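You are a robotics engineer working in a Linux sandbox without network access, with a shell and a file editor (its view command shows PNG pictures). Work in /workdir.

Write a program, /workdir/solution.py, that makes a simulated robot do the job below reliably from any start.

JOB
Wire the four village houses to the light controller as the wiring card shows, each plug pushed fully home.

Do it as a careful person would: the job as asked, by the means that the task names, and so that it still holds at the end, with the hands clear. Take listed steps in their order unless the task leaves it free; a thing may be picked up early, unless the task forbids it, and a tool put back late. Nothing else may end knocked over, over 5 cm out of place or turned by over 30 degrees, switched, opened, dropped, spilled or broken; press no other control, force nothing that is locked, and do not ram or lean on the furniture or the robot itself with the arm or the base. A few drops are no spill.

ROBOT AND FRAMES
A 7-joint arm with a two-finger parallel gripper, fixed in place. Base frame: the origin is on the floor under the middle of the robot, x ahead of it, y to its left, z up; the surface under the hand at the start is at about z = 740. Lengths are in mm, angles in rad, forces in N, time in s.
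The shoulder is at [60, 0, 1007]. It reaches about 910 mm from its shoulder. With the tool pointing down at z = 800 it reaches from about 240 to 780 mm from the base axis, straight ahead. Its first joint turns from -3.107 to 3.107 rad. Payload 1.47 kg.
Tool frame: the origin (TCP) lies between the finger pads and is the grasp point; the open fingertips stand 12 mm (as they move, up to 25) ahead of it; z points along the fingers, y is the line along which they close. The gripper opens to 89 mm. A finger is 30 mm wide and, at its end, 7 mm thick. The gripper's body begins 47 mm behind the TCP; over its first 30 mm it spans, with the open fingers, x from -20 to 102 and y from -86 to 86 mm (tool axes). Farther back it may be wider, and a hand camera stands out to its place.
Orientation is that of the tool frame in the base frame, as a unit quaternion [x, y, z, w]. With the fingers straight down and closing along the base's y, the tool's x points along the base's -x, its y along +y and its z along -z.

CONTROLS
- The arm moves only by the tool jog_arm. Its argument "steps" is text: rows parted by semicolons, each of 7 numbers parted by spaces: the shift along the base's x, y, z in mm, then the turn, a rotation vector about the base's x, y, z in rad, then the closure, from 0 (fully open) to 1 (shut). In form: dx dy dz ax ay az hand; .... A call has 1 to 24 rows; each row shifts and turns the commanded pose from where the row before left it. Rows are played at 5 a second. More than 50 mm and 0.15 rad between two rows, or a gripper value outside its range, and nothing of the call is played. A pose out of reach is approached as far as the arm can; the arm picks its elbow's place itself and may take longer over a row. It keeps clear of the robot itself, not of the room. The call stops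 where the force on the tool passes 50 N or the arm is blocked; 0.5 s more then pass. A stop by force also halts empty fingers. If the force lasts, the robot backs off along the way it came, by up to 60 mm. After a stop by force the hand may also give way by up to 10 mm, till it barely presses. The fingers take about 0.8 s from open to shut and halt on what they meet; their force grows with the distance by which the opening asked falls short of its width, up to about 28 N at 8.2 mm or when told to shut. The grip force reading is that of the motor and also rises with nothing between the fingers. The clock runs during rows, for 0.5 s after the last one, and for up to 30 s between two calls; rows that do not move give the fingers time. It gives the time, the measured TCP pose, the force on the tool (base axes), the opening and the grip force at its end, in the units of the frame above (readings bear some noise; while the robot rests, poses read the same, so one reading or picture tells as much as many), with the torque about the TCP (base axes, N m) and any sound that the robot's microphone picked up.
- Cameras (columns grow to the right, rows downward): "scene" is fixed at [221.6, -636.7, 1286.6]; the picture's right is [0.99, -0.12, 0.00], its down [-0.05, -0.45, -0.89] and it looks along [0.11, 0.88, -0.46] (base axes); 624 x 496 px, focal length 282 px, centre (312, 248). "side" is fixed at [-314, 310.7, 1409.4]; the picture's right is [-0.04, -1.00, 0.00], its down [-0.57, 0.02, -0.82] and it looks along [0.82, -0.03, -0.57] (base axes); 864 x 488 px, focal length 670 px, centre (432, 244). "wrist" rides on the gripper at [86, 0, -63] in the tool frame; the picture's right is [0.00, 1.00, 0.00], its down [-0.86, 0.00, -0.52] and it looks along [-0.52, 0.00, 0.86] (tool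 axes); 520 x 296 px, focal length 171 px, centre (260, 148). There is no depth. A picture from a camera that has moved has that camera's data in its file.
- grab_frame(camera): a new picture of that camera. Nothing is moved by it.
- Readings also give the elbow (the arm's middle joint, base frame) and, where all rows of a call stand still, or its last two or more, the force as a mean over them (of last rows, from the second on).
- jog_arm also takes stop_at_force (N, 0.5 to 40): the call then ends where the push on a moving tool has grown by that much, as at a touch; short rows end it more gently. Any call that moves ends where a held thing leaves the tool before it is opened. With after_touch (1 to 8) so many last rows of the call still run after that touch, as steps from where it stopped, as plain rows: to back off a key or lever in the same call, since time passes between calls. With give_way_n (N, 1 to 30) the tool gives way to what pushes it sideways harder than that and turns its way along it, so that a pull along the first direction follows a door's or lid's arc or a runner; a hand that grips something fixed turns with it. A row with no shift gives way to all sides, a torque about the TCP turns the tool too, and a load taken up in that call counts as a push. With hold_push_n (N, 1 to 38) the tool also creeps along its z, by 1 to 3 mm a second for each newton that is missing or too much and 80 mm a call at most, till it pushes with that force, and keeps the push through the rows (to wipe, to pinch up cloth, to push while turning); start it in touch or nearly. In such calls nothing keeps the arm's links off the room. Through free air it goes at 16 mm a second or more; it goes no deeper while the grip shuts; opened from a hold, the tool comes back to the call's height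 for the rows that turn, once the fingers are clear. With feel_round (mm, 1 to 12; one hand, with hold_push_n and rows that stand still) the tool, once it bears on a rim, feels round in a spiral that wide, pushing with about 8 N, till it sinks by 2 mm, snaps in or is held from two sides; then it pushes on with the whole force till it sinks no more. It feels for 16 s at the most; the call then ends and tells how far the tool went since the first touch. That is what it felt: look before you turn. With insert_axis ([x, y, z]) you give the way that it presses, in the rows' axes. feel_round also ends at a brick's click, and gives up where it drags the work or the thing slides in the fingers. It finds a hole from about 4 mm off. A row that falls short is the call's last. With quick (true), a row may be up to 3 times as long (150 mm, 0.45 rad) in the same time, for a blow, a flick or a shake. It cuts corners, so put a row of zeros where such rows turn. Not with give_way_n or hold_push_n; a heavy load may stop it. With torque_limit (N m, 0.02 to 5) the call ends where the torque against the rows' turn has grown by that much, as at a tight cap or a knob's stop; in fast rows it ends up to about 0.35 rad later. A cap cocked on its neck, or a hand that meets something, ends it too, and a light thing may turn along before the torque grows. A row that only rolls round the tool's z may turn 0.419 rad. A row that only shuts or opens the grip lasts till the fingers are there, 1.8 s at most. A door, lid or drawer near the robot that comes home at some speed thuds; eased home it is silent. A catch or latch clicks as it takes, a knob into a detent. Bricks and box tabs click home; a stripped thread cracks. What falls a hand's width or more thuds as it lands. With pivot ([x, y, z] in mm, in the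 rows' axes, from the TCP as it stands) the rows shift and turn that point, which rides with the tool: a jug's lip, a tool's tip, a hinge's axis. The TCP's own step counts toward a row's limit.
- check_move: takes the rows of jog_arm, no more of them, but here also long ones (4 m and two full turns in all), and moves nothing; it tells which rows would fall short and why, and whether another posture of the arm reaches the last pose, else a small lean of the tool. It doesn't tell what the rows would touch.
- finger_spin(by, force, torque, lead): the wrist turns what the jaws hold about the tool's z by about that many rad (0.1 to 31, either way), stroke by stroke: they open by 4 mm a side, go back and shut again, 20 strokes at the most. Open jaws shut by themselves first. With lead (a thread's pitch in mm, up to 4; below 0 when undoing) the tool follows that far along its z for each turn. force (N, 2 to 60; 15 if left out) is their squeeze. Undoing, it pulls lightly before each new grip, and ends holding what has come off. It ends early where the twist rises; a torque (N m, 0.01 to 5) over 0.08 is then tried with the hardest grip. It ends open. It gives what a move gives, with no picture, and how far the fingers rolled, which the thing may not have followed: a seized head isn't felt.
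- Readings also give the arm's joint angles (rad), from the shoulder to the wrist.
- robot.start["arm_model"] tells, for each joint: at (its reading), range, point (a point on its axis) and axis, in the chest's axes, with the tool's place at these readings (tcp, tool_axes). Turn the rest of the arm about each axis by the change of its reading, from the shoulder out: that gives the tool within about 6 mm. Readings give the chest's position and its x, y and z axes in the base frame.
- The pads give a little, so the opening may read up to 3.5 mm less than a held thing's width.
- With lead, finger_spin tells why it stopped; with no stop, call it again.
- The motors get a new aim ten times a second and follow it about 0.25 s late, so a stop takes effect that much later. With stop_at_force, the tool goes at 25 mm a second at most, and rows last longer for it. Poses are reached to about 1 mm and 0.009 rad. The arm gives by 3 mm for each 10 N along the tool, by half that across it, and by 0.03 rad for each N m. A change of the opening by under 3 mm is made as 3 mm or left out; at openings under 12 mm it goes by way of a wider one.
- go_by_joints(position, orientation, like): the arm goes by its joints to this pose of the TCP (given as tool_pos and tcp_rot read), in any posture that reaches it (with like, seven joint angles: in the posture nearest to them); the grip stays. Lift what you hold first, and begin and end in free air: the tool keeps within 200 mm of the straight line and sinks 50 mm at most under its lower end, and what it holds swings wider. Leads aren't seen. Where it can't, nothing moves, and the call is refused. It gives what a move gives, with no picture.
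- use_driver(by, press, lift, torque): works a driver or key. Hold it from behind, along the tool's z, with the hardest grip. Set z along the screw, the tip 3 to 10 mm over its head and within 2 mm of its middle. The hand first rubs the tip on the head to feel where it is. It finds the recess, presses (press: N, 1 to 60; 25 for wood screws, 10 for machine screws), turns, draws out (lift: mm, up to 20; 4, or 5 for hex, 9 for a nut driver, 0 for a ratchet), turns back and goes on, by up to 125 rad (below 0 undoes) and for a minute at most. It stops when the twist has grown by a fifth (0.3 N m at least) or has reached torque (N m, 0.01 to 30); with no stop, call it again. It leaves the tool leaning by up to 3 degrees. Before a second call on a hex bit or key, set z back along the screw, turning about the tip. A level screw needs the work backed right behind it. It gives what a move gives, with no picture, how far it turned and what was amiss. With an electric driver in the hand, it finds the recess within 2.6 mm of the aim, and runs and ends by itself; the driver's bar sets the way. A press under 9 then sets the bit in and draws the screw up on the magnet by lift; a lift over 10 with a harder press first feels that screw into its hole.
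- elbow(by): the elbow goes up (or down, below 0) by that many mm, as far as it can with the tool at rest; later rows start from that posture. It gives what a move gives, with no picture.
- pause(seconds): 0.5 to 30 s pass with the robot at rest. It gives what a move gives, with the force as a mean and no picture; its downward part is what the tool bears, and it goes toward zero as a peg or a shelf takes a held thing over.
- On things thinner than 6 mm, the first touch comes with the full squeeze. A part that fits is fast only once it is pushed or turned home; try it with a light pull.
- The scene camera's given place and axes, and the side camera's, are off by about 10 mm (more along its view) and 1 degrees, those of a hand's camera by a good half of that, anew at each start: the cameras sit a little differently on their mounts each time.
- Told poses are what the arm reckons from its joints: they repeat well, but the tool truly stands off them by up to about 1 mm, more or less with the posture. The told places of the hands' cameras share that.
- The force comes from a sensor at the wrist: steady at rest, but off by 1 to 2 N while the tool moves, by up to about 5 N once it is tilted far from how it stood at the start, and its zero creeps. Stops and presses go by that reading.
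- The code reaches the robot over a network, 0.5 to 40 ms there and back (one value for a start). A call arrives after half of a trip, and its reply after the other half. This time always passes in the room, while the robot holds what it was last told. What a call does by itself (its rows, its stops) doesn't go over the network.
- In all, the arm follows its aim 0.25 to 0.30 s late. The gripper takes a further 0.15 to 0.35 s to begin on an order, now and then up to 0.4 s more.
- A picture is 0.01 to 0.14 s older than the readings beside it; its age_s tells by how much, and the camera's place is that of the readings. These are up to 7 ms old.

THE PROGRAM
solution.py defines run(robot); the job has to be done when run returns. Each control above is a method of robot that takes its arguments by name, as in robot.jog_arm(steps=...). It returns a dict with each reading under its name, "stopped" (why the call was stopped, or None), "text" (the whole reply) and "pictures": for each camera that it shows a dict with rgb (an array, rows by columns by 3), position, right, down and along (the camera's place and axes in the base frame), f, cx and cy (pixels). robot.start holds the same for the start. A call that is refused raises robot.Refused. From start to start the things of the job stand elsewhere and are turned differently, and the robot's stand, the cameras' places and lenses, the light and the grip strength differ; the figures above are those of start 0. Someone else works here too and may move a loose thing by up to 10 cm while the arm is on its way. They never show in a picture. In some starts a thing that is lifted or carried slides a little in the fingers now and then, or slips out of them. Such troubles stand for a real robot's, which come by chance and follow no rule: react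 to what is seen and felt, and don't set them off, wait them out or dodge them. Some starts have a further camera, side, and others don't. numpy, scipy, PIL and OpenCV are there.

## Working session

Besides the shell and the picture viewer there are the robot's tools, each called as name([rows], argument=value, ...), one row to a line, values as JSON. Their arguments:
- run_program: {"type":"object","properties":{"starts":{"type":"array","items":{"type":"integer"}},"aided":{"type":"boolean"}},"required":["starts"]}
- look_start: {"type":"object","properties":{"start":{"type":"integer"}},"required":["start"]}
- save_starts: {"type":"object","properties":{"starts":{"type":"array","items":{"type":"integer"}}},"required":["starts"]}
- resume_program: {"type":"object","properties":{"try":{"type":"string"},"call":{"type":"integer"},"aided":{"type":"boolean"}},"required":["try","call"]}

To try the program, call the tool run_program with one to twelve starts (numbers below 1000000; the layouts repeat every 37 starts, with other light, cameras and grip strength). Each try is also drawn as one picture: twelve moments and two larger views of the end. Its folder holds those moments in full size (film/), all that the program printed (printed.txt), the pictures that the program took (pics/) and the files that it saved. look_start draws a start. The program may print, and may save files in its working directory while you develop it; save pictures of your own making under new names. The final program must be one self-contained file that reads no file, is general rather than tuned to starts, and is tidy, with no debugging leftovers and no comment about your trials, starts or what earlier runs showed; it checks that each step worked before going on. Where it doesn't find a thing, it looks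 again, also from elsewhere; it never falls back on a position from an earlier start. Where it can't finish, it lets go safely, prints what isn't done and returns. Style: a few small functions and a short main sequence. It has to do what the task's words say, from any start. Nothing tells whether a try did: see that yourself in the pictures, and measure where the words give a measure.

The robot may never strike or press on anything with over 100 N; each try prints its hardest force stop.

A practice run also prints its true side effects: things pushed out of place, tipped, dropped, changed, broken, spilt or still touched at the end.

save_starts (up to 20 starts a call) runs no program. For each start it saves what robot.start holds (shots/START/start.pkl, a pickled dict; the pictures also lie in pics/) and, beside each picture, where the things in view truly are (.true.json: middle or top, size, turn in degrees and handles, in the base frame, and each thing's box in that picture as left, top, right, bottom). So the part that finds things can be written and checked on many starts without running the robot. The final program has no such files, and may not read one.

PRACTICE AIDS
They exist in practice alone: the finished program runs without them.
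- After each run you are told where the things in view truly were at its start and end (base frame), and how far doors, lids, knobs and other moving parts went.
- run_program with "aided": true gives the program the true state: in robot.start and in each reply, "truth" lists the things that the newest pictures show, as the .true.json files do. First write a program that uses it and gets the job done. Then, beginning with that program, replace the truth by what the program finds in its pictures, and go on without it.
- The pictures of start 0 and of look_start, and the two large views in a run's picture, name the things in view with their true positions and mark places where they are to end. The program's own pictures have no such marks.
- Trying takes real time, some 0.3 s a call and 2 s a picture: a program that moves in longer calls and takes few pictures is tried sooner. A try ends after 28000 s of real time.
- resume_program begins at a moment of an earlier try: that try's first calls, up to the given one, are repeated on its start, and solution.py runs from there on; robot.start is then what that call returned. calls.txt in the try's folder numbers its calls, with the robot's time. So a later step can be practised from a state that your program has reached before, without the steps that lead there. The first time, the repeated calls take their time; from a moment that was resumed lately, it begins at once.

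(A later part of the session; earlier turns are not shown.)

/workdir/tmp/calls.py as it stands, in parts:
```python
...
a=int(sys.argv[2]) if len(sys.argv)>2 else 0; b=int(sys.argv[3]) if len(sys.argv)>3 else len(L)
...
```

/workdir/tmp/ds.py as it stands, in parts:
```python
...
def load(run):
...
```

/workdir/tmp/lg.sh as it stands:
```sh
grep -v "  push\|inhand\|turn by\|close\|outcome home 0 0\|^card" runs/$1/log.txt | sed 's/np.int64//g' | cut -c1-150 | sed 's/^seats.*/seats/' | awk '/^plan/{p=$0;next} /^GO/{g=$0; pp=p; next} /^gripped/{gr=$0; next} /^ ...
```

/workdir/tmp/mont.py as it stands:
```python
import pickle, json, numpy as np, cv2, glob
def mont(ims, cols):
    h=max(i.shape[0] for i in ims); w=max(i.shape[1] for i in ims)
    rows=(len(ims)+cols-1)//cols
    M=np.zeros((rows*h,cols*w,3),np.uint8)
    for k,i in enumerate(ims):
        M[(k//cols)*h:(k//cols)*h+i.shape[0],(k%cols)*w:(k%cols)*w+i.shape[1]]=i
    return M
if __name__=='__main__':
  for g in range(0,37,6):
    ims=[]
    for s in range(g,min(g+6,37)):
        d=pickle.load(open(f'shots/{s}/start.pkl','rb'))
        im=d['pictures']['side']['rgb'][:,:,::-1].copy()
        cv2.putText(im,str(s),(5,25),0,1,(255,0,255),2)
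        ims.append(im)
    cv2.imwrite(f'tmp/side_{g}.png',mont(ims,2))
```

```bash
cd /workdir && cat tmp/calls.py; python3 tmp/calls.py 019_start106 95 175 | cut -c1-260; python3 -c "
import cv2,numpy as np
ims=[cv2.imread('runs/019_start108/00%d_card.png'%k) for k in (1,2,3,4)]
im=np.vstack([np.hstack(ims[:2]),np.hstack(ims[2:])]); cv2.imwrite('tmp/a.png',cv2.resize(im,None,fx=1.6,fy=1.6,interpolation=cv2.INTER_CUBIC))"
```

```text
import pickle,sys,numpy as np
np.set_printoptions(precision=2,suppress=True,linewidth=200)
L=pickle.load(open(f'runs/{sys.argv[1]}/calls.pkl','rb'))
a=int(sys.argv[2]) if len(sys.argv)>2 else 0; b=int(sys.argv[3]) if len(sys.argv)>3 else len(L)
for i,(n,kw,r) in list(enumerate(L))[a:b]:
    if isinstance(r,str): print(i+1,n,'REFUSED',{k:np.round(v,2).tolist() for k,v in kw.items() if k!='steps'},r); continue
    if n=='grab_frame': print(i+1,n); continue
    s=''
    if 'like' in kw: s='like-q %.2f'%np.abs(np.array(kw['like'])-r['joint angles']).max()
    if 'steps' in kw: s='%dx[%s] %s'%(kw['steps'].count(';')+1,' '.join('%.2f'%float(x) for x in kw['steps'].split(';')[0].split()),{k:v for k,v in kw.items() if k!='steps'})
    print(i+1,n,'t',r.get('t'),np.array(r['tool_pos']),np.array(r['joint angles']),'F',r['ft_force'],'w',r['grip_width'],s,r['stopped'] or '')
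96 jog_arm t 158.2 [215.1 476.6 933.3] [ 0.96  0.28  0.46  1.8  -0.38  1.29  2.34] F [0.5, 0.3, 0.1] w 88.8 5x[-28.26 28.08 -0.18 -0.00 -0.00 0.00 0.00] {} 
97 grab_frame
98 elbow t 159.1 [214.8 476.1 933.2] [ 0.96  0.28  0.46  1.8  -0.38  1.29  2.34] F [-0.1, -0.1, -0.4] w 88.8  
99 jog_arm t 163.7 [457.1 255.1 844.2] [0.44 0.14 0.1  2.29 0.12 0.64 2.28] F [0.2, -0.1, -0.2] w 22.1 9x[26.99 -24.49 -9.80 0.03 0.03 -0.12 0.75] {} 
100 jog_arm t 164.4 [463.4 262.  844.2] [0.45 0.16 0.1  2.25 0.11 0.64 2.29] F [0.0, 0.0, -0.1] w 22.1 1x[6.27 6.29 0.00 0.00 -0.00 0.00 0.75] {} 
101 jog_arm t 165.6 [463.5 261.8 844.3] [0.45 0.16 0.1  2.25 0.11 0.64 2.29] F [0.1, 0.0, -0.3] w 22.1 3x[0.00 0.00 0.00 0.00 0.00 0.00 0.75] {} 
102 grab_frame
103 jog_arm t 166.8 [464.1 263.3 780.8] [0.46 0.31 0.1  2.28 0.11 0.47 2.29] F [0.1, 0.2, -0.1] w 22.1 2x[0.04 0.45 -32.00 -0.00 -0.00 -0.00 0.75] {} 
104 jog_arm t 168.8 [463.7 262.8 768.9] [0.46 0.34 0.1  2.28 0.11 0.44 2.29] F [0.0, 0.1, -0.1] w 22.1 6x[0.00 0.00 -2.33 -0.00 -0.00 -0.00 0.75] {'stop_at_force': 4} stopped in row 6: the force on the tool changed by as much as was asked; the commanded pose n
105 jog_arm t 170.4 [463.7 262.8 768.9] [0.46 0.34 0.1  2.28 0.11 0.44 2.29] F [0.2, 0.0, -0.2] w 12.7 3x[0.00 0.00 0.00 0.00 0.00 0.00 1.00] {} 
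106 jog_arm t 174.0 [464.  263.1 844.8] [0.46 0.16 0.09 2.25 0.11 0.64 2.3 ] F [0.1, 0.2, -0.6] w 12.7 2x[0.00 0.00 38.05 0.00 0.00 0.00 1.00] {'stop_at_force': 7.0} 
107 jog_arm t 174.9 [457.8 256.5 844.6] [0.46 0.14 0.09 2.29 0.12 0.64 2.29] F [-0.1, 0.1, 0.0] w 12.7 1x[-6.57 -6.59 0.00 -0.00 -0.00 0.00 1.00] {'stop_at_force': 7.0} 
108 jog_arm t 180.3 [445.7 268.9 844.8] [ 0.26  0.25  0.39  2.1  -0.21  0.92 -0.45] F [0.5, 0.1, -0.1] w 13.2 24x[-0.51 0.51 0.00 -0.00 -0.00 0.13 1.00] {'stop_at_force': 7.0} 
109 jog_arm t 185.1 [435.  279.5 844.7] [-0.47  0.24  1.1   2.33 -0.34  0.61 -3.05] F [-0.3, -0.7, -0.6] w 13.2 21x[-0.51 0.51 0.00 -0.00 0.00 0.13 1.00] {'stop_at_force': 7.0} 
110 jog_arm t 188.7 [483.1 327.9 810.6] [-0.14  0.53  0.83  2.06 -0.6   0.67 -2.86] F [0.2, 0.0, 0.0] w 13.2 2x[24.20 24.47 -17.01 0.00 0.00 -0.00 1.00] {'stop_at_force': 7.0} 
111 grab_frame
112 jog_arm t 189.7 [501.  345.6 802.2] [-0.07  0.62  0.79  1.95 -0.64  0.7  -2.84] F [0.1, 0.0, -0.1] w 13.2 1x[17.65 17.70 -8.00 0.00 -0.00 0.00 1.00] {} 
113 jog_arm t 190.4 [500.  345.4 803.1] [-0.07  0.61  0.79  1.96 -0.64  0.71 -2.85] F [0.3, -0.3, -0.1] w 13.2 1x[-0.66 0.03 0.79 -0.00 -0.00 0.01 1.00] {} 
114 jog_arm t 191.6 [506.3 351.3 803.6] [-0.05  0.63  0.78  1.92 -0.64  0.72 -2.85] F [0.2, 0.4, -0.4] w 12.7 3x[1.88 1.89 0.00 0.00 0.00 0.00 1.00] {} 
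115 jog_arm t 192.4 [507.5 353.3 803.1] [-0.04  0.64  0.78  1.91 -0.64  0.73 -2.85] F [-0.8, -0.9, -0.6] w 12.7 1x[2.00 2.24 -0.09 0.00 0.00 0.00 1.00] {} 
116 jog_arm t 193.1 [511.  353.2 802. ] [-0.04  0.65  0.77  1.89 -0.64  0.74 -2.85] F [0.4, -4.2, -0.7] w 12.7 1x[2.04 2.20 -0.15 0.00 0.00 0.00 1.00] {} 
117 jog_arm t 193.9 [512.3 354.4 802.3] [-0.03  0.66  0.77  1.88 -0.64  0.74 -2.85] F [-2.2, -5.3, 0.7] w 12.7 1x[2.72 1.53 -0.18 0.00 0.00 0.00 1.00] {} 
118 jog_arm t 194.7 [513.7 355.7 802.1] [-0.03  0.66  0.77  1.87 -0.64  0.75 -2.85] F [-4.5, -6.7, 1.3] w 12.7 1x[2.49 1.75 0.24 0.00 0.00 0.00 1.00] {} 
119 jog_arm t 195.5 [515.6 357.3 802.3] [-0.02  0.67  0.77  1.85 -0.64  0.76 -2.85] F [-4.5, -6.7, 0.0] w 12.7 1x[2.36 1.89 0.42 0.00 0.00 0.00 1.00] {} 
120 jog_arm t 196.2 [516.  357.7 802.3] [-0.02  0.67  0.77  1.85 -0.64  0.77 -2.85] F [-9.2, -11.1, 2.5] w 12.7 1x[2.36 1.89 0.03 0.00 0.00 0.00 1.00] {} 
121 jog_arm t 197.2 [515.9 357.6 802.1] [-0.02  0.67  0.77  1.86 -0.65  0.75 -2.85] F [2.2, -0.8, -5.4] w 12.7 2x[-2.30 -2.31 0.00 0.00 0.00 0.00 1.00] {} 
122 jog_arm t 199.6 [515.9 357.6 802.1] [-0.02  0.67  0.77  1.86 -0.65  0.75 -2.85] F [0.3, 0.3, -0.1] w 22.1 3x[0.00 0.00 0.00 0.00 0.00 0.00 0.75] {} 
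123 jog_arm t 204.4 [515.7 358.  910.7] [-0.12  0.5   0.92  1.78 -0.47  0.96 -2.96] F [0.0, 0.2, -0.2] w 22.1 3x[0.00 0.00 35.58 0.00 0.00 0.00 0.75] {'stop_at_force': 7.0} 
124 jog_arm t 206.1 [435.1 278.2 909.8] [-0.98  0.26  1.66  2.26 -0.34  0.81 -3.04] F [0.0, 0.2, -0.3] w 88.8 3x[-26.67 -26.75 0.00 0.00 0.00 0.00 0.00] {} 
125 jog_arm t 209.4 [306.3 387.9 933.9] [-0.51 -0.07  1.37  2.18  0.44  1.   -1.74] F [-0.2, 0.3, -0.2] w 88.8 13x[-9.94 8.38 1.80 -0.02 0.02 -0.12 0.00] {} 
126 grab_frame
127 jog_arm t 210.9 [ 374.   263.  1020.8] [-0.42 -0.44  0.95  2.12  0.37  1.31 -1.98] F [0.0, 0.1, -0.2] w 88.8 4x[16.86 -31.25 21.65 -0.05 -0.05 0.00 0.00] {} 
128 go_by_joints t 212.9 [ 373.5  261.6 1020.4] [ 0.69 -0.24  0.01  2.13  0.    1.24 -1.66] F [0.1, 0.1, 0.1] w 88.8 like-q 0.04 
129 jog_arm t 214.2 [447.8 245.4 932.6] [ 0.58  0.07 -0.15  2.06  0.32  1.14 -2.08] F [0.2, 0.2, 0.1] w 88.8 3x[24.73 -5.30 -29.00 0.07 0.07 0.00 0.00] {} 
130 grab_frame
131 jog_arm t 215.9 [589.3 104.1 934. ] [ 0.31  0.42 -0.26  1.57  0.33  1.38 -2.4 ] F [-0.1, 0.0, -0.2] w 88.8 5x[28.30 -28.19 0.16 0.00 0.00 -0.00 0.00] {} 
132 grab_frame
133 jog_arm t 217.8 [702.7  -9.4 933.3] [-0.04  1.09 -0.21  0.45  0.37  1.85 -2.46] F [-0.1, 0.2, -0.1] w 88.8 5x[28.33 -28.17 -0.12 0.00 -0.00 -0.00 0.00] {} 
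134 grab_frame
135 jog_arm t 225.0 [648.1  63.  854.3] [ 0.7   0.72 -0.81  1.57  0.59  1.16  0.44] F [0.3, 0.1, -0.3] w 21.6 24x[-2.28 3.05 -3.27 -0.01 -0.01 -0.13 0.75] {} 
136 jog_arm t 226.2 [641.1  71.3 844.4] [ 0.72  0.73 -0.83  1.6   0.68  1.17  0.77] F [0.1, -0.2, 0.4] w 21.6 3x[-2.28 3.05 -3.27 0.01 0.01 -0.13 0.75] {} 
137 jog_arm t 227.1 [692.3 122.3 844.2] [ 0.63  0.92 -0.78  1.25  0.73  1.3   0.89] F [0.1, -0.3, -0.3] w 21.6 2x[25.37 25.44 0.00 -0.00 -0.00 -0.00 0.75] {} 
138 jog_arm t 228.3 [691.9 122.7 844.2] [ 0.63  0.91 -0.78  1.26  0.73  1.29  0.89] F [0.3, 0.4, -0.2] w 21.6 3x[0.00 0.00 0.00 0.00 0.00 0.00 0.75] {} 
139 jog_arm t 229.4 [691.1 122.1 779.9] [ 0.62  0.99 -0.72  1.3   0.77  1.18  0.85] F [0.3, -0.3, -0.5] w 21.6 2x[0.00 0.00 -32.00 0.00 0.00 -0.00 0.75] {} 
140 jog_arm t 230.2 [692.4 123.7 781.4] [ 0.62  0.99 -0.72  1.31  0.77  1.17  0.85] F [0.2, 0.0, -0.4] w 21.6 1x[0.69 1.61 1.10 0.00 -0.01 0.00 0.75] {} 
141 jog_arm t 231.0 [692.1 124.2 781.7] [ 0.62  0.98 -0.72  1.31  0.77  1.17  0.85] F [0.1, 0.6, 0.1] w 21.6 1x[-0.61 0.01 -0.40 0.00 0.00 -0.00 0.75] {} 
142 jog_arm t 231.7 [691.9 123.5 781.2] [ 0.62  0.98 -0.72  1.31  0.77  1.16  0.85] F [-0.1, 0.0, -0.2] w 21.6 1x[-0.31 -0.49 -0.70 -0.01 0.00 0.00 0.75] {} 
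143 jog_arm t 233.7 [691.5 123.8 769.9] [ 0.62  1.   -0.71  1.31  0.77  1.15  0.85] F [-0.3, -0.2, 0.7] w 21.1 7x[0.00 0.00 -2.43 0.00 0.00 0.00 0.75] {'stop_at_force': 4} stopped in row 7: the force on the tool changed by as much as was asked; the commanded p
144 jog_arm t 234.9 [691.7 123.9 769.8] [ 0.62  1.   -0.71  1.31  0.77  1.15  0.85] F [0.1, -0.1, -0.1] w 21.6 3x[0.00 0.00 0.00 0.00 0.00 0.00 0.75] {} 
145 jog_arm t 241.1 [691.5 123.8 909.7] [ 0.6   0.83 -0.76  1.19  0.64  1.4   0.94] F [-0.1, 0.2, -0.4] w 21.6 4x[0.01 0.01 35.02 -0.00 0.00 -0.00 0.75] {'stop_at_force': 7.0} 
146 jog_arm t 242.6 [640.6  72.9 909.3] [ 0.73  0.65 -0.86  1.53  0.6   1.29  0.82] F [0.5, 0.2, -0.1] w 88.3 2x[-25.34 -25.41 0.00 0.00 0.00 0.00 0.00] {} 
147 jog_arm t 246.2 [639.1  74.4 860.3] [ 0.39  0.36 -0.34  2.03  0.81  0.56 -1.35] F [0.5, -0.1, -0.2] w 88.3 15x[-0.13 0.13 -3.33 -0.03 -0.02 0.12 0.00] {} 
148 jog_arm t 247.0 [663.7  98.9 859.7] [ 0.45  0.44 -0.37  1.92  0.81  0.59 -1.29] F [0.1, -0.1, -0.5] w 88.3 1x[24.71 24.78 0.00 0.00 -0.00 0.00 0.00] {} 
149 grab_frame
150 elbow t 247.9 [663.8  99.4 859.6] [ 0.45  0.44 -0.37  1.92  0.81  0.59 -1.29] F [0.1, 0.2, -0.1] w 88.3  
151 jog_arm t 248.8 [639.1  74.2 860. ] [ 0.42  0.36 -0.37  2.03  0.83  0.57 -1.35] F [-0.2, 0.1, -0.3] w 88.3 1x[-24.63 -24.70 0.00 -0.00 -0.00 0.00 0.00] {} 
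152 jog_arm t 250.4 [482.4 230.1 860.3] [ 0.77  0.03 -0.24  2.51  0.6   0.2  -0.82] F [-0.2, -0.2, -0.3] w 88.3 5x[-31.20 31.11 0.08 0.00 -0.00 0.00 0.00] {} 
153 jog_arm t 251.2 [508.6 255.2 860.6] [ 0.77  0.13 -0.23  2.39  0.6   0.23 -0.79] F [0.4, -0.3, 0.5] w 88.3 1x[24.71 24.78 0.00 -0.00 0.00 0.00 0.00] {} 
154 grab_frame
155 jog_arm t 252.0 [482.6 230.1 860.7] [ 0.75  0.03 -0.23  2.51  0.61  0.2  -0.83] F [0.0, 0.2, 0.1] w 88.3 1x[-25.16 -25.23 0.00 0.00 0.00 0.00 0.00] {} 
156 jog_arm t 254.3 [327.6 384.3 859.8] [ 0.83 -0.01  0.1   2.58 -0.42  0.14  0.55] F [0.2, 0.2, 0.0] w 88.3 5x[-31.22 31.12 -0.12 0.00 -0.00 0.00 0.00] {} 
157 jog_arm t 255.1 [351.8 409.6 859.1] [ 0.82  0.09  0.1   2.46 -0.4   0.17  0.51] F [0.3, 0.1, 0.2] w 88.3 1x[24.71 24.78 0.00 -0.00 0.00 0.00 0.00] {} 
158 grab_frame
159 jog_arm t 256.8 [327.8 386.1 859.8] [ 0.83 -0.01  0.1   2.58 -0.43  0.14  0.55] F [-0.4, -0.2, -0.2] w 88.3 1x[-24.18 -24.25 0.00 -0.00 -0.00 0.00 0.00] {} 
160 jog_arm t 260.0 [156.6 462.6 914.1] [ 1.12  0.23  0.38  1.92 -0.33  1.24  2.43] F [0.0, 0.1, -0.4] w 88.3 13x[-13.08 5.88 4.18 -0.01 0.01 -0.12 0.00] {} 
161 grab_frame
162 elbow t 260.9 [156.9 462.4 913.8] [ 1.12  0.23  0.38  1.92 -0.33  1.24  2.43] F [0.0, 0.1, -0.4] w 88.3  
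163 jog_arm t 262.4 [314.2 305.9 914.1] [ 0.84 -0.13  0.17  2.34 -0.32  1.01  1.98] F [0.5, -0.1, -0.3] w 88.3 5x[31.31 -31.19 -0.08 0.00 0.00 0.00 0.00] {} 
164 grab_frame
165 jog_arm t 264.1 [469.4 151.1 913.2] [ 0.67 -0.1  -0.2   2.35 -0.41  0.84  1.52] F [0.3, 0.0, 0.5] w 88.3 5x[31.00 -30.96 -0.14 -0.00 -0.00 -0.00 0.00] {} 
166 grab_frame
167 jog_arm t 265.7 [624.8  -4.1 913.7] [ 0.4   0.25 -0.36  1.98 -0.2   0.73  0.97] F [0.1, 0.6, 0.0] w 88.3 5x[31.12 -31.07 0.04 -0.00 -0.00 -0.00 0.00] {} 
168 grab_frame
169 elbow t 266.6 [624.2  -3.7 914.1] [ 0.4   0.25 -0.36  1.98 -0.2   0.73  0.98] F [0.3, 0.3, -0.1] w 88.3  
170 jog_arm t 274.6 [736.9 -30.4 848.2] [-0.14  0.8   0.17  1.24 -0.22  1.06 -2.15] F [0.1, 0.0, 0.1] w 22.1 24x[4.69 -1.08 -2.66 0.01 0.01 0.13 0.75] {} 
171 jog_arm t 275.7 [746.2 -31.9 843.3] [-0.17  0.82  0.21  1.24 -0.27  1.01 -2.38] F [-0.1, -0.1, 0.3] w 22.1 2x[4.69 -1.08 -2.66 -0.01 -0.01 0.13 0.75] {} 
172 jog_arm t 276.7 [778.8  -0.1 843.7] [-0.08  0.99  0.21  0.94 -0.27  1.14 -2.36] F [0.3, -0.6, 0.4] w 22.1 2x[16.14 16.19 0.00 0.00 0.00 0.00 0.75] {} 
173 jog_arm t 277.9 [778.5   0.2 843.2] [-0.08  0.98  0.21  0.95 -0.27  1.14 -2.36] F [0.0, -0.3, -0.2] w 22.1 3x[0.00 0.00 0.00 0.00 0.00 0.00 0.75] {} 
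174 jog_arm t 278.9 [779.2  -0.  779.8] [-0.08  1.06  0.2   0.99 -0.29  1.02 -2.34] F [0.3, -0.2, 0.6] w 22.1 2x[0.00 0.00 -32.00 0.00 0.00 0.00 0.75] {} 
175 jog_arm t 279.9 [777.5   0.9 780.6] [-0.08  1.05  0.2   1.   -0.29  1.01 -2.34] F [0.2, 0.0, -0.1] w 22.1 1x[-0.89 0.52 1.20 -0.00 -0.00 -0.00 0.75] {} 
```

View /workdir/tmp/a.png

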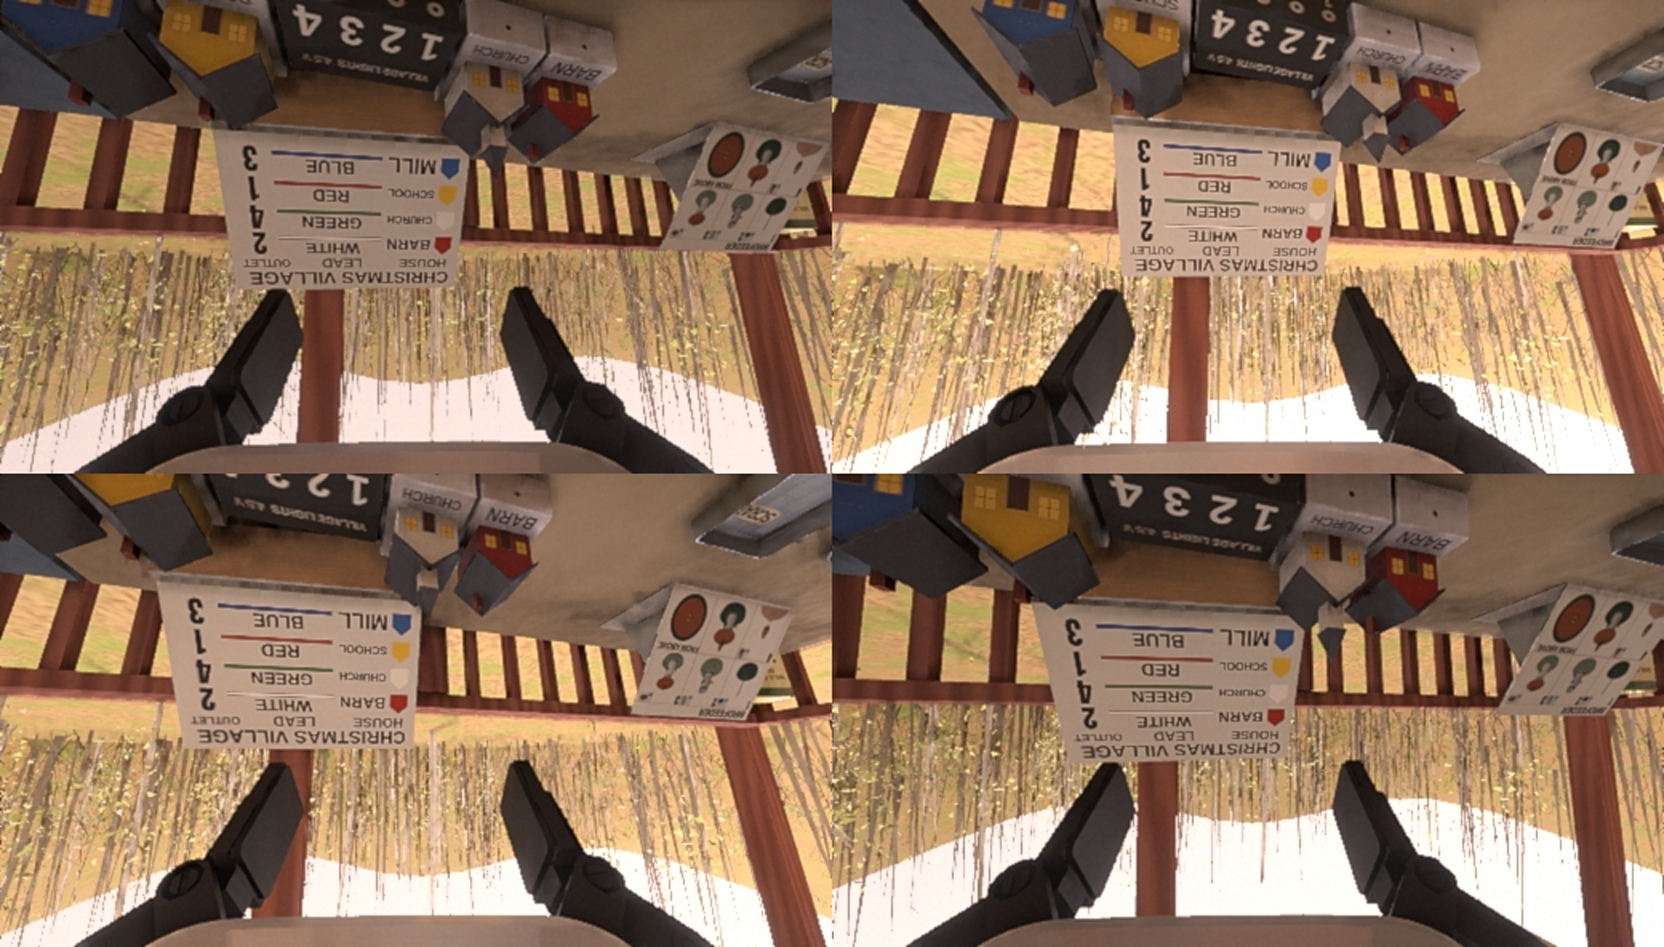

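```bash
cd /workdir && cat > tmp/touch.py <<'EOF'
import pickle,sys,glob,numpy as np
np.set_printoptions(precision=1,suppress=True,linewidth=250)
for d in sorted(sum((glob.glob(f'runs/{p}_start*') for p in sys.argv[1:]),[])):
    L=pickle.load(open(d+'/calls.pkl','rb')); out=[]
    for i,(n,kw,r) in enumerate(L):
        if n=='jog_arm' and not isinstance(r,str) and kw.get('stop_at_force')==4:
            rows=np.array([[float(x) for x in s.split()] for s in kw['steps'].split(';')])
            if rows[0,6]<0.9 and r['tool_pos'][2]<785:
                out.append('%.1f%s%s'%(r['tool_pos'][2]-740,'*' if r['stopped'] else '','c' if rows[:,2].sum()<-15.5 else ''))
    print(d[5:],' '.join(out[:30]))
EOF
python3 tmp/touch.py 017 018 019; sed -n 104p runs/019_start106/calls.txt | cut -c1-600
```

```text
017_start100 26.9 28.3 27.9 26.9*c 27.7 27.6 26.9*c 26.8 27.7 26.8*c 27.4
017_start74 26.5*c 27.1*c 27.6 26.8 27.4 26.9* 27.6 26.9*c 27.2 27.3 26.9
017_start75 27.4 27.4*c 27.8 27.4 27.5*c 27.3*c 27.2*c 27.5*c 27.3*c 27.3 27.4 27.5* 27.6 34.1*c 27.3*c 27.3*c 27.4 27.3
017_start78 26.8 27.2 27.1 26.4*c 27.3 27.4 26.5*c 26.9 27.2 26.6*c 27.3
017_start80 27.0 26.7 26.1*c 26.2 26.2*c 26.9 27.2 26.3*c 26.7 26.3*c 27.3 26.4*c 27.1
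017_start82 27.1 27.5 27.4 26.8*c 26.8* 26.7*c 26.8 27.0 27.1 26.9*c 27.5 27.3
017_start83 27.5 27.0* 26.7*c 26.8 27.7 26.9*c 27.3 27.1 26.7*c 26.9 26.9*c 26.7*
017_start85 27.6* 27.5 27.0*c 27.4 27.4*c 27.3 27.2 27.1 27.3 27.0*c 30.8*c 30.6*c 27.3*c 26.9*c 26.9*c 27.2*
017_start87 27.8 27.9*c 27.7 27.5*c 27.5* 27.6 27.7 27.8*c 27.7* 27.5* 27.6* 27.5 27.5* 31.7*c 28.0*c 27.8 27.9*c 27.9*c 28.0*c 27.7 27.7*c 27.8 27.9 27.7*c 27.9 27.8* 27.9*c 27.9 27.8* 27.6*c
017_start90 27.1 27.0* 29.1*c 28.8*c 26.9*c 27.4 27.2 27.0 26.8*c 27.5 27.2 27.3 26.9*c 27.3
017_start97 26.7 26.7* 26.9*c 26.9*c 26.6*c 27.5 27.9 27.0 27.0 26.8*c 27.1 27.1*c 26.9*c 27.0
017_start99 28.0 26.9*c 28.1 26.8* 27.5 27.1 26.9*c 27.1 26.9*c 27.8 26.9*c 27.0
018_start394 27.7 27.2*c 27.3 27.4 27.4*c 27.3* 27.4*c 27.3 27.3*c 27.5 27.2* 27.5*c 27.9 27.9*c
018_start417 27.1 26.8c 27.6 27.3 26.6*c 27.2 26.8 26.9 27.0 26.6* 26.7*c 26.8*c
018_start458 26.8 26.9*c 26.9*c 27.3 26.9 26.8*c 26.6*c 26.9 27.6 27.3 28.0 27.1
018_start498 27.5 27.3 28.4*c 27.0 27.3 27.0 27.2 27.1*c 27.2 27.4
018_start536 26.3 26.3*c 27.9 27.3 26.4*c 27.3 27.0 26.5*c 27.6 26.9 26.2*c 26.7
018_start574 26.8 27.1*c 27.4 27.2 26.9*c 27.1*c 26.6 27.0*c 27.1*c 27.4 27.2 26.9 26.9*c 31.3*c 28.7*c 30.4*c 30.7*c 28.5*c 27.0*c 27.2
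018_start614 27.6*c 27.2 27.5 26.9*c 27.2 27.1 27.5 27.2 27.3 26.7*
018_start656 26.9 27.2*c 27.2*c 27.2 26.9* 27.1*c 26.9* 27.4 27.3 27.0 27.1*c 27.6
018_start694 26.3*c 27.5 26.9 26.3*c 27.4 27.0 26.9 26.7 30.1*c 26.5*c 27.3 26.4*c 26.8 27.3*c 27.5
018_start732 26.9 26.9* 28.0 26.7*c 26.9 27.6 26.7*c 26.9 26.8*c 27.2 26.8*c 27.3 27.2 26.8*c 27.2 27.5*c 26.9*c 27.0*c 26.7*c 27.9 27.2 27.5 26.8*c 26.9*c 27.5
018_start770 27.9 26.8*c 27.0*c 27.4 27.7 27.0*c 26.9*c 27.5 27.5 26.9*c 26.8 27.8 27.4
018_start87 27.6 27.8*c 27.7 27.7*c 27.8 27.6*c 27.8* 27.5 27.5 27.7* 27.5*
019_start105 27.2 27.0*c 27.1 26.7 26.6*c 27.4 26.8 26.9*c 27.0 26.7 26.7*c 27.3*c 27.2
019_start106 28.7* 29.0*c 28.9* 29.9*c 29.6*c 29.9*c 29.9*c 29.8*c 29.2*c 28.9*c 28.8* 28.4 28.8* 28.8* 29.8*c 29.6*c 29.7*c 29.7*c 29.7*c 29.7*c 29.7*c 29.9*c 29.8*c 29.5*c 29.9*c 29.6*c 29.7*c 29.8*c 29.9*c 29.6*c
019_start107 27.4 27.2 27.2 27.3 26.8*c 27.4 27.2*c 27.0*c 27.2 26.9*c 27.0* 27.0*c 27.1*c 26.8
019_start108 
019_start109 27.0 27.7 27.1* 31.6*c 31.8*c 27.0*c 27.2*c 29.5*c 27.3 27.2* 27.0 27.8 27.7 27.0*c 27.1*c 27.0*c 27.1*c 26.9*c 30.5*c 27.2*c 27.1*c 26.9*c 27.0*c 30.7* 26.9*c 27.5
019_start110 26.8* 26.7*c 27.0* 26.9 26.7*c 26.9*c 26.7*c 26.6*c 27.1 27.2 26.8*c 27.3 27.2 27.1
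019_start394 27.8 27.4*c 27.9 27.6 27.5*c 27.3*c 27.5 27.2 27.4*c 27.2* 27.2 27.7
019_start417 27.7 26.4*c 27.0 27.5 26.6c 26.6*c 26.7*c 27.4 27.1 27.1 27.4 27.1
019_start574 27.0 26.9*c 27.0 27.4 27.1*c 26.8*c 27.0 27.0*c 26.9*c 27.6 27.0*c 27.1*c 27.3 27.0 26.9*c 27.0
019_start732 27.3 27.0 26.7 26.9*c 27.0 27.0*c 27.1 28.0 26.8*c 26.9 26.5*c 26.8*c 26.8*c 28.0 28.0 27.2 27.1 26.9
019_start75 27.6 27.5*c 27.2* 27.5 27.4*c 27.4*c 28.4*c 27.3*c 27.4*c 27.2 27.4 27.1 27.3*c 27.2 27.3*c 27.3*c 27.1
019_start85 27.3 27.3 27.0*c 27.1* 27.0*c 27.4 27.4 27.6 27.2 27.2*c 26.9*c 27.2*c 27.0
104 168.8 s jog_arm
```

```bash
cd /workdir && cat tmp/pl.py; ls runs/019_start109/*.png | tr '\n' ' ' | sed 's#runs/019_start109/##g'; grep -n -B14 -A40 "outcome blocked 0 0" runs/019_start109/log.txt | cut -c1-200; python3 tmp/pl.py 019_start109:5,8,11,19,37,38,39,40,41,42,44,46
```

```text
import cv2,glob,sys; sys.path.insert(0,'tmp')
from mont import mont
ims=[]
for a in sys.argv[1:]:
    r,ks=a.split(':')
    for k in map(int,ks.split(',')):
        f=[f for f in sorted(glob.glob(f'runs/{r}/*_plan.png')) if int(f.split('/')[-1][:3])>=k][0]
        im=cv2.imread(f)[:,190:890]; im=cv2.resize(im,None,fx=.72,fy=.72,interpolation=cv2.INTER_AREA); cv2.putText(im,r[9:]+':'+f.split('/')[-1][:3],(3,210),0,.5,(255,0,255),1); ims.append(cv2.copyMakeBorder(im,0,3,0,3,cv2.BORDER_CONSTANT))
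cv2.imwrite('tmp/a.png',mont(ims,3))
001_card.png 002_plan.png 003_close.png 004_inhand.png 005_plan.png 006_close.png 007_inhand.png 008_plan.png 009_close.png 010_inhand.png 011_plan.png 012_seats.png 013_plan.png 014_seats.png 015_plan.png 016_seats.png 017_plan.png 018_seats.png 019_plan.png 020_seats.png 021_plan.png 022_close.png 023_inhand.png 024_plan.png 025_close.png 026_inhand.png 027_plan.png 028_close.png 029_inhand.png 030_seats.png 031_plan.png 032_close.png 033_inhand.png 034_plan.png 035_close.png 036_inhand.png 037_plan.png 038_plan.png 039_plan.png 040_plan.png 041_plan.png 042_plan.png 043_seats.png 044_plan.png 045_seats.png 046_plan.png 047_close.png 048_seats.png 049_plan.png 050_plan.png 051_plan.png 052_plan.png 053_close.png 054_seats.png 055_plan.png 056_plan.png 057_close.png 058_inhand.png 059_seats.png 060_plan.png film.png 96-  push -25.06 [ -0.3 -13.9   1.4] SNAP
97-  push -24.71 [  0.4 -18.7   1.8] 
98-outcome home 0 0
99-plan 027_plan b(-5,-45,178|0.84) w(-115,-227,10|0.93) w(-123,-183,12|0.87) 638.00
100-GO white [-123.2 -182.8    6.4] -278.00
101-close 028_close w(-121,-181,12|0.88)
102-gripped 12.70 [-1.1  0.4  0. ] [0.1 0.1 0.1] 27.70
103-turn by 1.36
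104-inhand 029_inhand 12.70 [0.88, 0.293, 0.199, 2.21, -0.183, 0.541, -2.702]
105-  push -34.00 [-0.   0.6  0.1] 
106-  push -33.15 [-0.5 -3.6  0.7] 
107-  push -33.08 [  1.2 -11.2   3.7] 
108-  push -32.94 [  1.  -14.3   4. ] 
109-  push -32.87 [  1.6 -20.3   5.8] 
110:outcome blocked 0 0
111-  push -34.92 [-0.1 -0.2 -0.1] 
112-  push -33.08 [ 0.4 -4.3  1.1] 
113-  push -33.08 [ 0.6 -8.6  2. ] 
114-  push -32.94 [  1.2 -15.    4. ] 
115-  push -32.94 [  1.7 -20.7   5.8] 
116-outcome blocked 0 3
117-  push -34.07 [ 0.   0.  -0.1] 
118-  push -32.02 [ 1.4 -1.2 -2.5] 
119-  push -30.74 [ 2.  -5.2 -0.5] 
120-  push -30.32 [  2.5 -12.9   4.3] 
121-  push -29.89 [  1.3 -16.    4. ] 
122-outcome blocked 0 -3
123-  push -34.84 [-0.2 -0.4  0.1] 
124-  push -33.29 [ 0.4 -4.   1. ] 
125-  push -33.15 [  0.8 -11.2   2.7] 
126-  push -33.08 [  1.  -15.3   3.8] 
127-  push -33.01 [  1.2 -20.5   5. ] 
128-outcome blocked 0 6
129-  push -34.05 [ 0.1 -0.1 -0.3] 
130-  push -33.13 [ 0.3 -2.8  0.4] 
131-  push -32.99 [ 0.9 -9.   2.3] 
132-  push -32.92 [  1.6 -16.    5.3] 
133-  push -32.78 [  1.8 -21.1   5.1] 
134-outcome blocked 3 1
135-  push -33.87 [ 0.4 -0.1  0.2] 
136-  push -33.38 [ 0.  -3.7  1. ] 
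137-  push -33.31 [ 1.  -8.5  2.5] 
138-  push -33.24 [  1.8 -15.3   5.5] 
139-  push -33.10 [  2.  -20.3   5.7] 
140-outcome blocked -3 1
141-STUCK white the plug did not go into its socket [-280.1  -41.4   64.5] [0.1 0.4 0.2] 12.70 720.50
142-seats 030_seats [] [((-278.0, 'white'), None), ((-163.0, 'green'), np.int64(-15)), ((-69.0, 'red'), np.int64(-15)), ((-23.0, 'white'), None), ((23.0, 'blue'), np.int64(-15)), ((69.0, 'green'), np.
143-plan 031_plan b(-4,-42,177|0.85) w(-279,-121,84|0.90) w(-126,-224,18|0.91) 762.20
144-GO white [-278.7 -120.8    6.4] -278.00
145-close 032_close w(-280,-121,84|0.86)
146-gripped 12.70 [ 0.5 -0.6  0. ] [0.4 0.2 0.7] 28.00
147-turn by 0.11
148-inhand 033_inhand 12.70 [0.789, 0.295, 0.286, 2.217, -0.213, 0.534, -2.688]
149-  push -33.99 [ 0.2 -0.2 -0.8] 
150-  push -32.30 [ 1.4 -4.1  1.1] 
```

View /workdir/tmp/a.png

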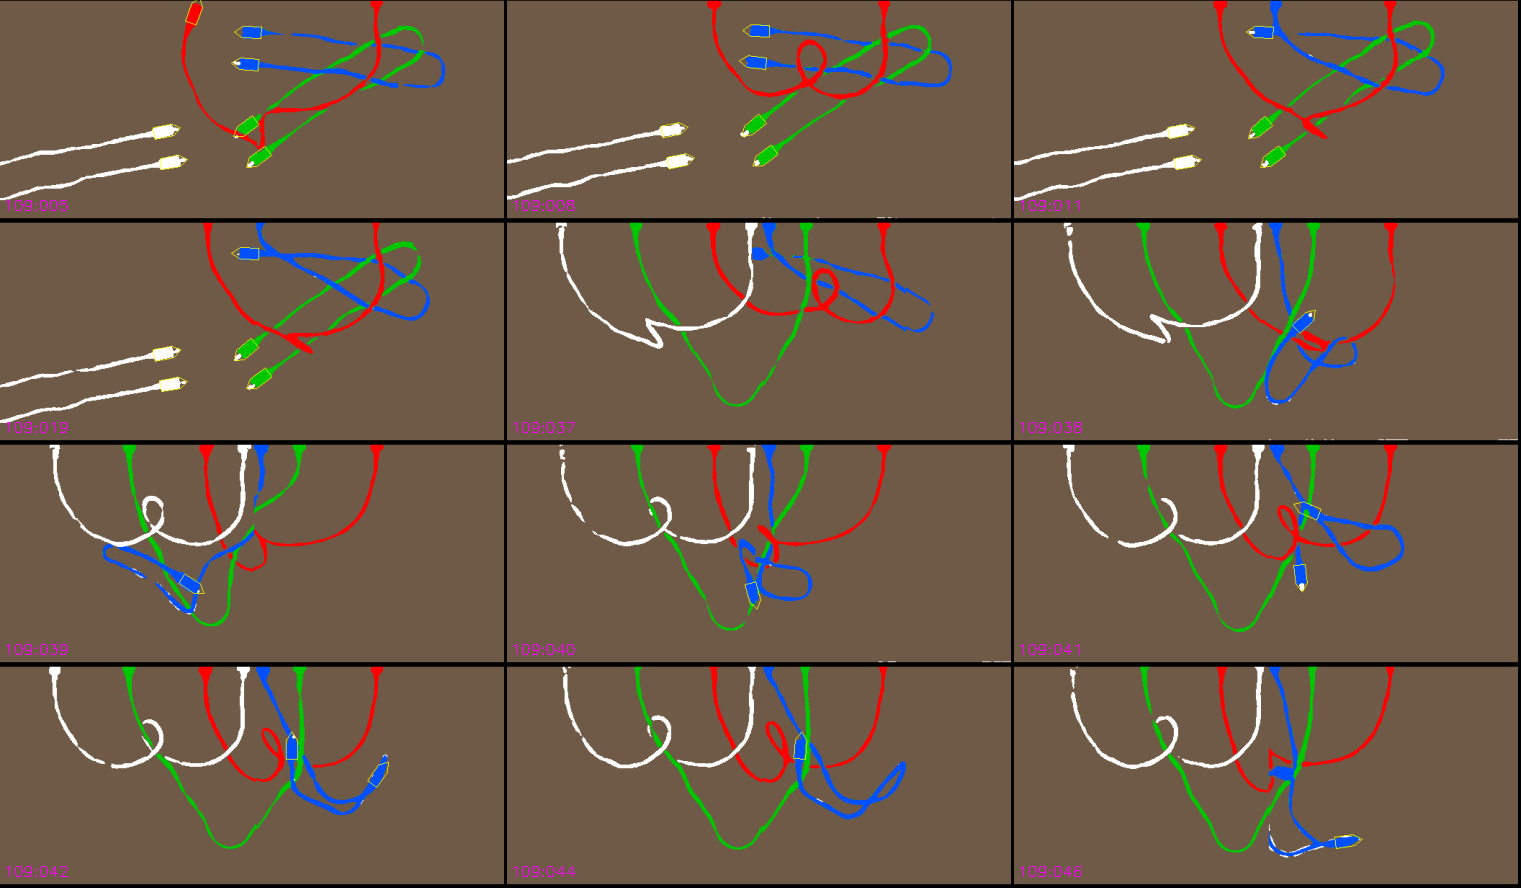

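```bash
cd /workdir && cat > tmp/seq.py <<'EOF'
import sys,glob,re
for d in sorted(sum((glob.glob(f'runs/{p}_start*') for p in sys.argv[1:]),[])):
    out=[]; plan=''
    for l in open(d+'/log.txt'):
        w=l.split()
        if w[0]=='plan': plan=l
        if w[0]=='GO': out.append(w[1][0].upper())
        if w[0] in('PULL','HAUL'):
            ns=[int(m) for m in re.findall(w[1][0]+r'\(-?\d+,(-?\d+)',plan)]
            out.append(w[1][0]+('h' if w[0]=='HAUL' else '')+str(max(ns) if ns else '?'))
        if w[0]=='STUCK': out[-1]+='!'
        if w[0]=='TEST': out.append('T')
        if w[0]=='FAST': out[-1]+=w[1][0]
    print(d[5:].replace('_start',':'),' '.join(out[:40]))
EOF
python3 tmp/seq.py 017 018 019; grep -h -A12 "^TEST" runs/019_*/log.txt | cut -c1-100 | head -90
```

```text
017:100 R R B b-117 B W w-128 W G g-197! G
017:74 r-26 r-60 W W B B R r? R G G
017:75 R r-32 R B b-63 b-16! b-16! b-19! b-28! G G W W B! b-37! b-32! b-40 B! B
017:78 B B R r-112 R W w-195 W G g-218 G
017:80 R R b-85 B b-56 B G g-87 G w-215 W w-213 W
017:82 R R W! W! w-136 B b? B W W g-188 G G
017:83 G G r-21 B B r-82 W W r? R r-172 R
017:85 G G b-24 B b-27 B R R W w-224! w-223! w-221! w-222! w-227! w-221 W
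017:87 R r-9 R b-140 B B! B! b-130 B! W W G G b?! b? B! b?! b?! b? B! b?! B! B! b-123 B! B! b-123 B! B! b-123 B! B! b-124 B! B! b? B! B! b-123 B!
017:90 G G b-29! b-30! b-30! b-30! b-30 R R W! w-203 W W B b-29 B
017:97 G G r-14 r-11 r-63 R R B B w-194 W w-129! w-144 W
017:99 W w-193 W B B R r-127 R g-208 G g-230 G
018:394 R r-22 R G g-115 G b-93 B b-92 B W w-220 W w?!!!!
018:417 B b-34 B R r-101 R W W G G b? b?!
018:458 R r-87! r-80 R B b-199 b-187 B W W G G
018:498 G G b-40 B B R R w-244 W W
018:536 R r-14 R B b-46 B G g-167 G W w-152 W
018:574 B b-14 B R r-23! r-23 R g-170 g-139 W W G g-138! g-144!!! g-146! g-146! g-145!!! g-145!!!!!!!! g-146 G
018:614 r-35 R R b-79 B B G G W W
018:656 R r-117 r-157 R W w-179 W B B G g-218 G
018:694 R! r-9 B B r-82 R! R R W w-157! w-159 W g-207 G g-256 G
018:732 W W B b-17 B G g-188 G! g? G r-163 R! R! w?! R! r-127 r-90 r-110! r-128 R! R! R r? r-168 R
018:770 W w-130 w-169 W B b-14 b-130 B R r-101 R G G
018:87 R r-9 R b-140 B b-116 B W W G G
019:105 B b-35 B R r-14 R W w-197 W G g-207 g? G TT
019:106 R r-10 R b-40! b-36! b-37! b-38! b-36! w-75! w-76 W W G G b-38! b-37! b-37! b-37! b-36! b-36! b-36! b-36! b-36! b-36! b-37! b-37! b-37! b-36! b-36! b-37! b-37! b-36! b-37! b-37! b-36! b-36! b-37! b-37! b-37! b-37!
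019:107 W W G G r-24 R r-23 r-134 R b-60 B b? b-127 B
019:108 
019:109 R R B b-45! b-43! b-45! b-45! b-44! G G W! W W b? b-141 b-194 b-206 b-94 b-117! b-117! B! b-245 b-41 b-155 B! b-197 B
019:110 R r-8 R B b-141! b-140! b-141 b-113 B G g-206 G W W
019:394 R r-22 R G g? g-173 G B b? B W W
019:417 B b-33 B R r-99! r-98! r-97 R W W G G
019:574 B b-14 B R r-21 r? R g-126 g-113 G g? g-199 G W w-109 W
019:732 W W B b-17 B g-202 G! G! g-99 R r-164! r-150 r-170 R G! G! G G TT
019:75 R r-32 R B b-60 b-7 b-29! b-19! b-20 W W G g-199 G b-117 b-101 B
019:85 G G b-22 B b? B R R W w-204! w-204 w? W
TEST -69.00 -17
gripped 13.70 [ 0.5 -0.1  1. ] [ 2.4 -0.1 -0.5] 27.50
  pull -24.14 [2.5 1.4 0.2]
  pull -24.21 [3.  4.7 0.1]
FAST True
plan 032_plan []
home {23.0: 'blue', 278.0: 'blue', 163.0: 'red', -23.0: 'white', -278.0: 'white', -163.0: 'green', 6
--
TEST -69.00 -18
FAST True
plan 046_plan []
home {-23.0: 'white', -278.0: 'white', 23.0: 'blue', 278.0: 'blue', 163.0: 'red', -163.0: 'green', 6
```

```bash
cd /workdir && for s in 417 732 75 85 110; do echo == $s; sh tmp/lg.sh 019_start$s | grep -B2 STUCK; done; python3 -c "
import cv2,numpy as np
ims=[cv2.imread('runs/019_start109/%s.png'%k) for k in ('029_inhand','033_inhand')]
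im=np.hstack([i[100:296,130:390] for i in ims]); cv2.imwrite('tmp/a.png',cv2.resize(im,None,fx=3,fy=3,interpolation=cv2.INTER_CUBIC))"; sed -n 149,160p runs/019_start109/log.txt
```

```text
== 417
plan 012_plan r(-93,-99,13|0.85) w(-190,-168,14|0.81) w(-183,-210,9|0.76) g(83,-254,-176|0.91) g(80,-210,-175|0.75) 262.20
PULL red True [-78.7 -95. ] [-115.1 -143.8   27. ] -2.16 64 [ -60. -210.]
STUCK red a move was stopped [-112.3 -141.4   79.6] [ 1.8  3.9 -2.3] 2.40 280.50
plan 014_plan r(-95,-98,9|0.81) w(-191,-168,13|0.84) w(-185,-210,8|0.79) g(82,-254,-177|0.95) g(80,-210,-175|0.79) 315.20
PULL red True [-80.8 -94.8] [-114.6 -135.5   27. ] -2.16 56 [ -80. -225.]
STUCK red a move was stopped [-112.1 -132.3   68.9] [ 1.8  4.2 -2.6] 2.40 333.70
== 732
plan 016_plan r(-8,-162,-44|0.91) r(19,-127,-37|0.80) g(268,-183,175|0.91) g(193,-266,178|0.86) 369.90
GO green [ 192.8 -265.5    6.4] -163.00
STUCK green a place is out of reach [-163.2 -117.6   95.5] [ 0.5 -0.2  0.1] 13.20 402.40
plan 019_plan r(-7,-162,-43|0.83) r(18,-126,-38|0.77) g(-186,-155,82|0.91) g(262,-97,43|0.86) 443.60
GO green [-186.2 -154.6    6.4] -163.00
STUCK green a place is out of reach [-163.1 -116.2   96.2] [ 0.5 -0.2  0.3] 14.00 464.00
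--
plan 026_plan r(-9,-164,-37|0.73) g(114,-154,20|0.90) g(-216,-160,79|0.82) 616.60
PULL red True [  -8.7 -164.1] [-162.8 -112.    27. ] 6.23 164 [-260. -165.]
STUCK red a move was stopped [-190.2 -126.    81.1] [ 3.3  2.7 -0.1] 3.60 638.20
--
plan 033_plan g(115,-163,4|0.88) g(-252,-174,101|0.88) 830.20
GO green [ 114.9 -163.     6.4] 69.00
STUCK green a place is out of reach [  68.  -108.6   92.4] [ 0.6 -0.1  0.6] 13.20 859.80
plan 036_plan g(39,-199,-157|0.92) g(-246,-175,123|0.88) 902.90
GO green [-246.4 -174.6    6.4] -163.00
STUCK green a place is out of reach [-162.2 -116.4   95.8] [ 0.5 -0.1  1.1] 14.00 934.60
== 75
plan 014_plan b(135,-29,-179|0.87) w(-110,-240,-0|0.93) w(-111,-196,2|0.89) g(185,-243,-130|0.92) g(150,-207,-148|0.93) 347.80
PULL blue True [147.9 -34.4] [233.  -82.2  27. ] 1.25 188 [  60. -255.]
STUCK blue the fingers missed the cable [232.7 -82.2  28.1] [ 0.2 -0.5  0.2] 0.00 364.30
plan 016_plan b(140,-19,170|0.76) w(-109,-239,1|0.92) w(-110,-195,1|0.91) g(185,-243,-131|0.92) g(150,-207,-148|0.93) 400.00
PULL blue True [ 227.1 -146.5] [ 146.7 -161.5   27. ] 5.61 128 [ -40. -210.]
STUCK blue a move was stopped [ -30.9 -204.7   81.4] [ 2.   3.7 -1.1] 3.50 426.90
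== 85
plan 025_plan w(-61,-204,-58|0.77) 581.80
PULL white True [ -61.2 -204.5] [-109.  -199.7   27. ] -1.90 88 [-320. -225.]
STUCK white a move was stopped [-124.  -199.5   81.3] [ 2.   4.3 -1.3] 3.20 600.50
== 110
plan 012_plan b(46,-141,-150|0.87) w(-43,-220,22|0.91) w(-59,-179,21|0.89) g(175,-159,-171|0.92) g(181,-203,-171|0.85) 273.80
PULL blue True [  31.6 -147.4] [ 102.6 -146.6   27. ] -0.93 88 [ 180. -225.]
STUCK blue a move was stopped [ 107.2 -150.9   80.9] [-1.8  2.9 -1.3] 2.90 294.50
plan 014_plan b(45,-140,-150|0.89) w(-42,-220,22|0.91) w(-59,-179,22|0.91) g(174,-158,-172|0.86) g(181,-202,-171|0.86) 334.50
PULL blue True [  45.3 -140.2] [ 111.6 -149.4   27. ] -0.98 88 [ 180. -240.]
STUCK blue a move was stopped [ 111.9 -150.4   80.8] [-3.3  4.2 -1.5] 2.90 355.10
  push -33.99 [ 0.2 -0.2 -0.8] 
  push -32.30 [ 1.4 -4.1  1.1] 
  push -31.09 [ 1.2 -7.4  1.9] 
  push -29.89 [  1.1 -10.5   3.1] 
  push -28.62 [  1.1 -15.3   3.8] 
  push -25.72 [  1.1 -13.3   1.9] SNAP
  push -24.38 [  0.4 -16.4   1.6] 
  push -24.31 [  1.5 -21.9   4.3] 
outcome home 0 0
plan 034_plan b(-4,-43,178|0.85) w(-126,-224,25|0.93) 812.40
GO white [-125.6 -223.8    6.4] -23.00
close 035_close w(-124,-223,25|0.94)
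```

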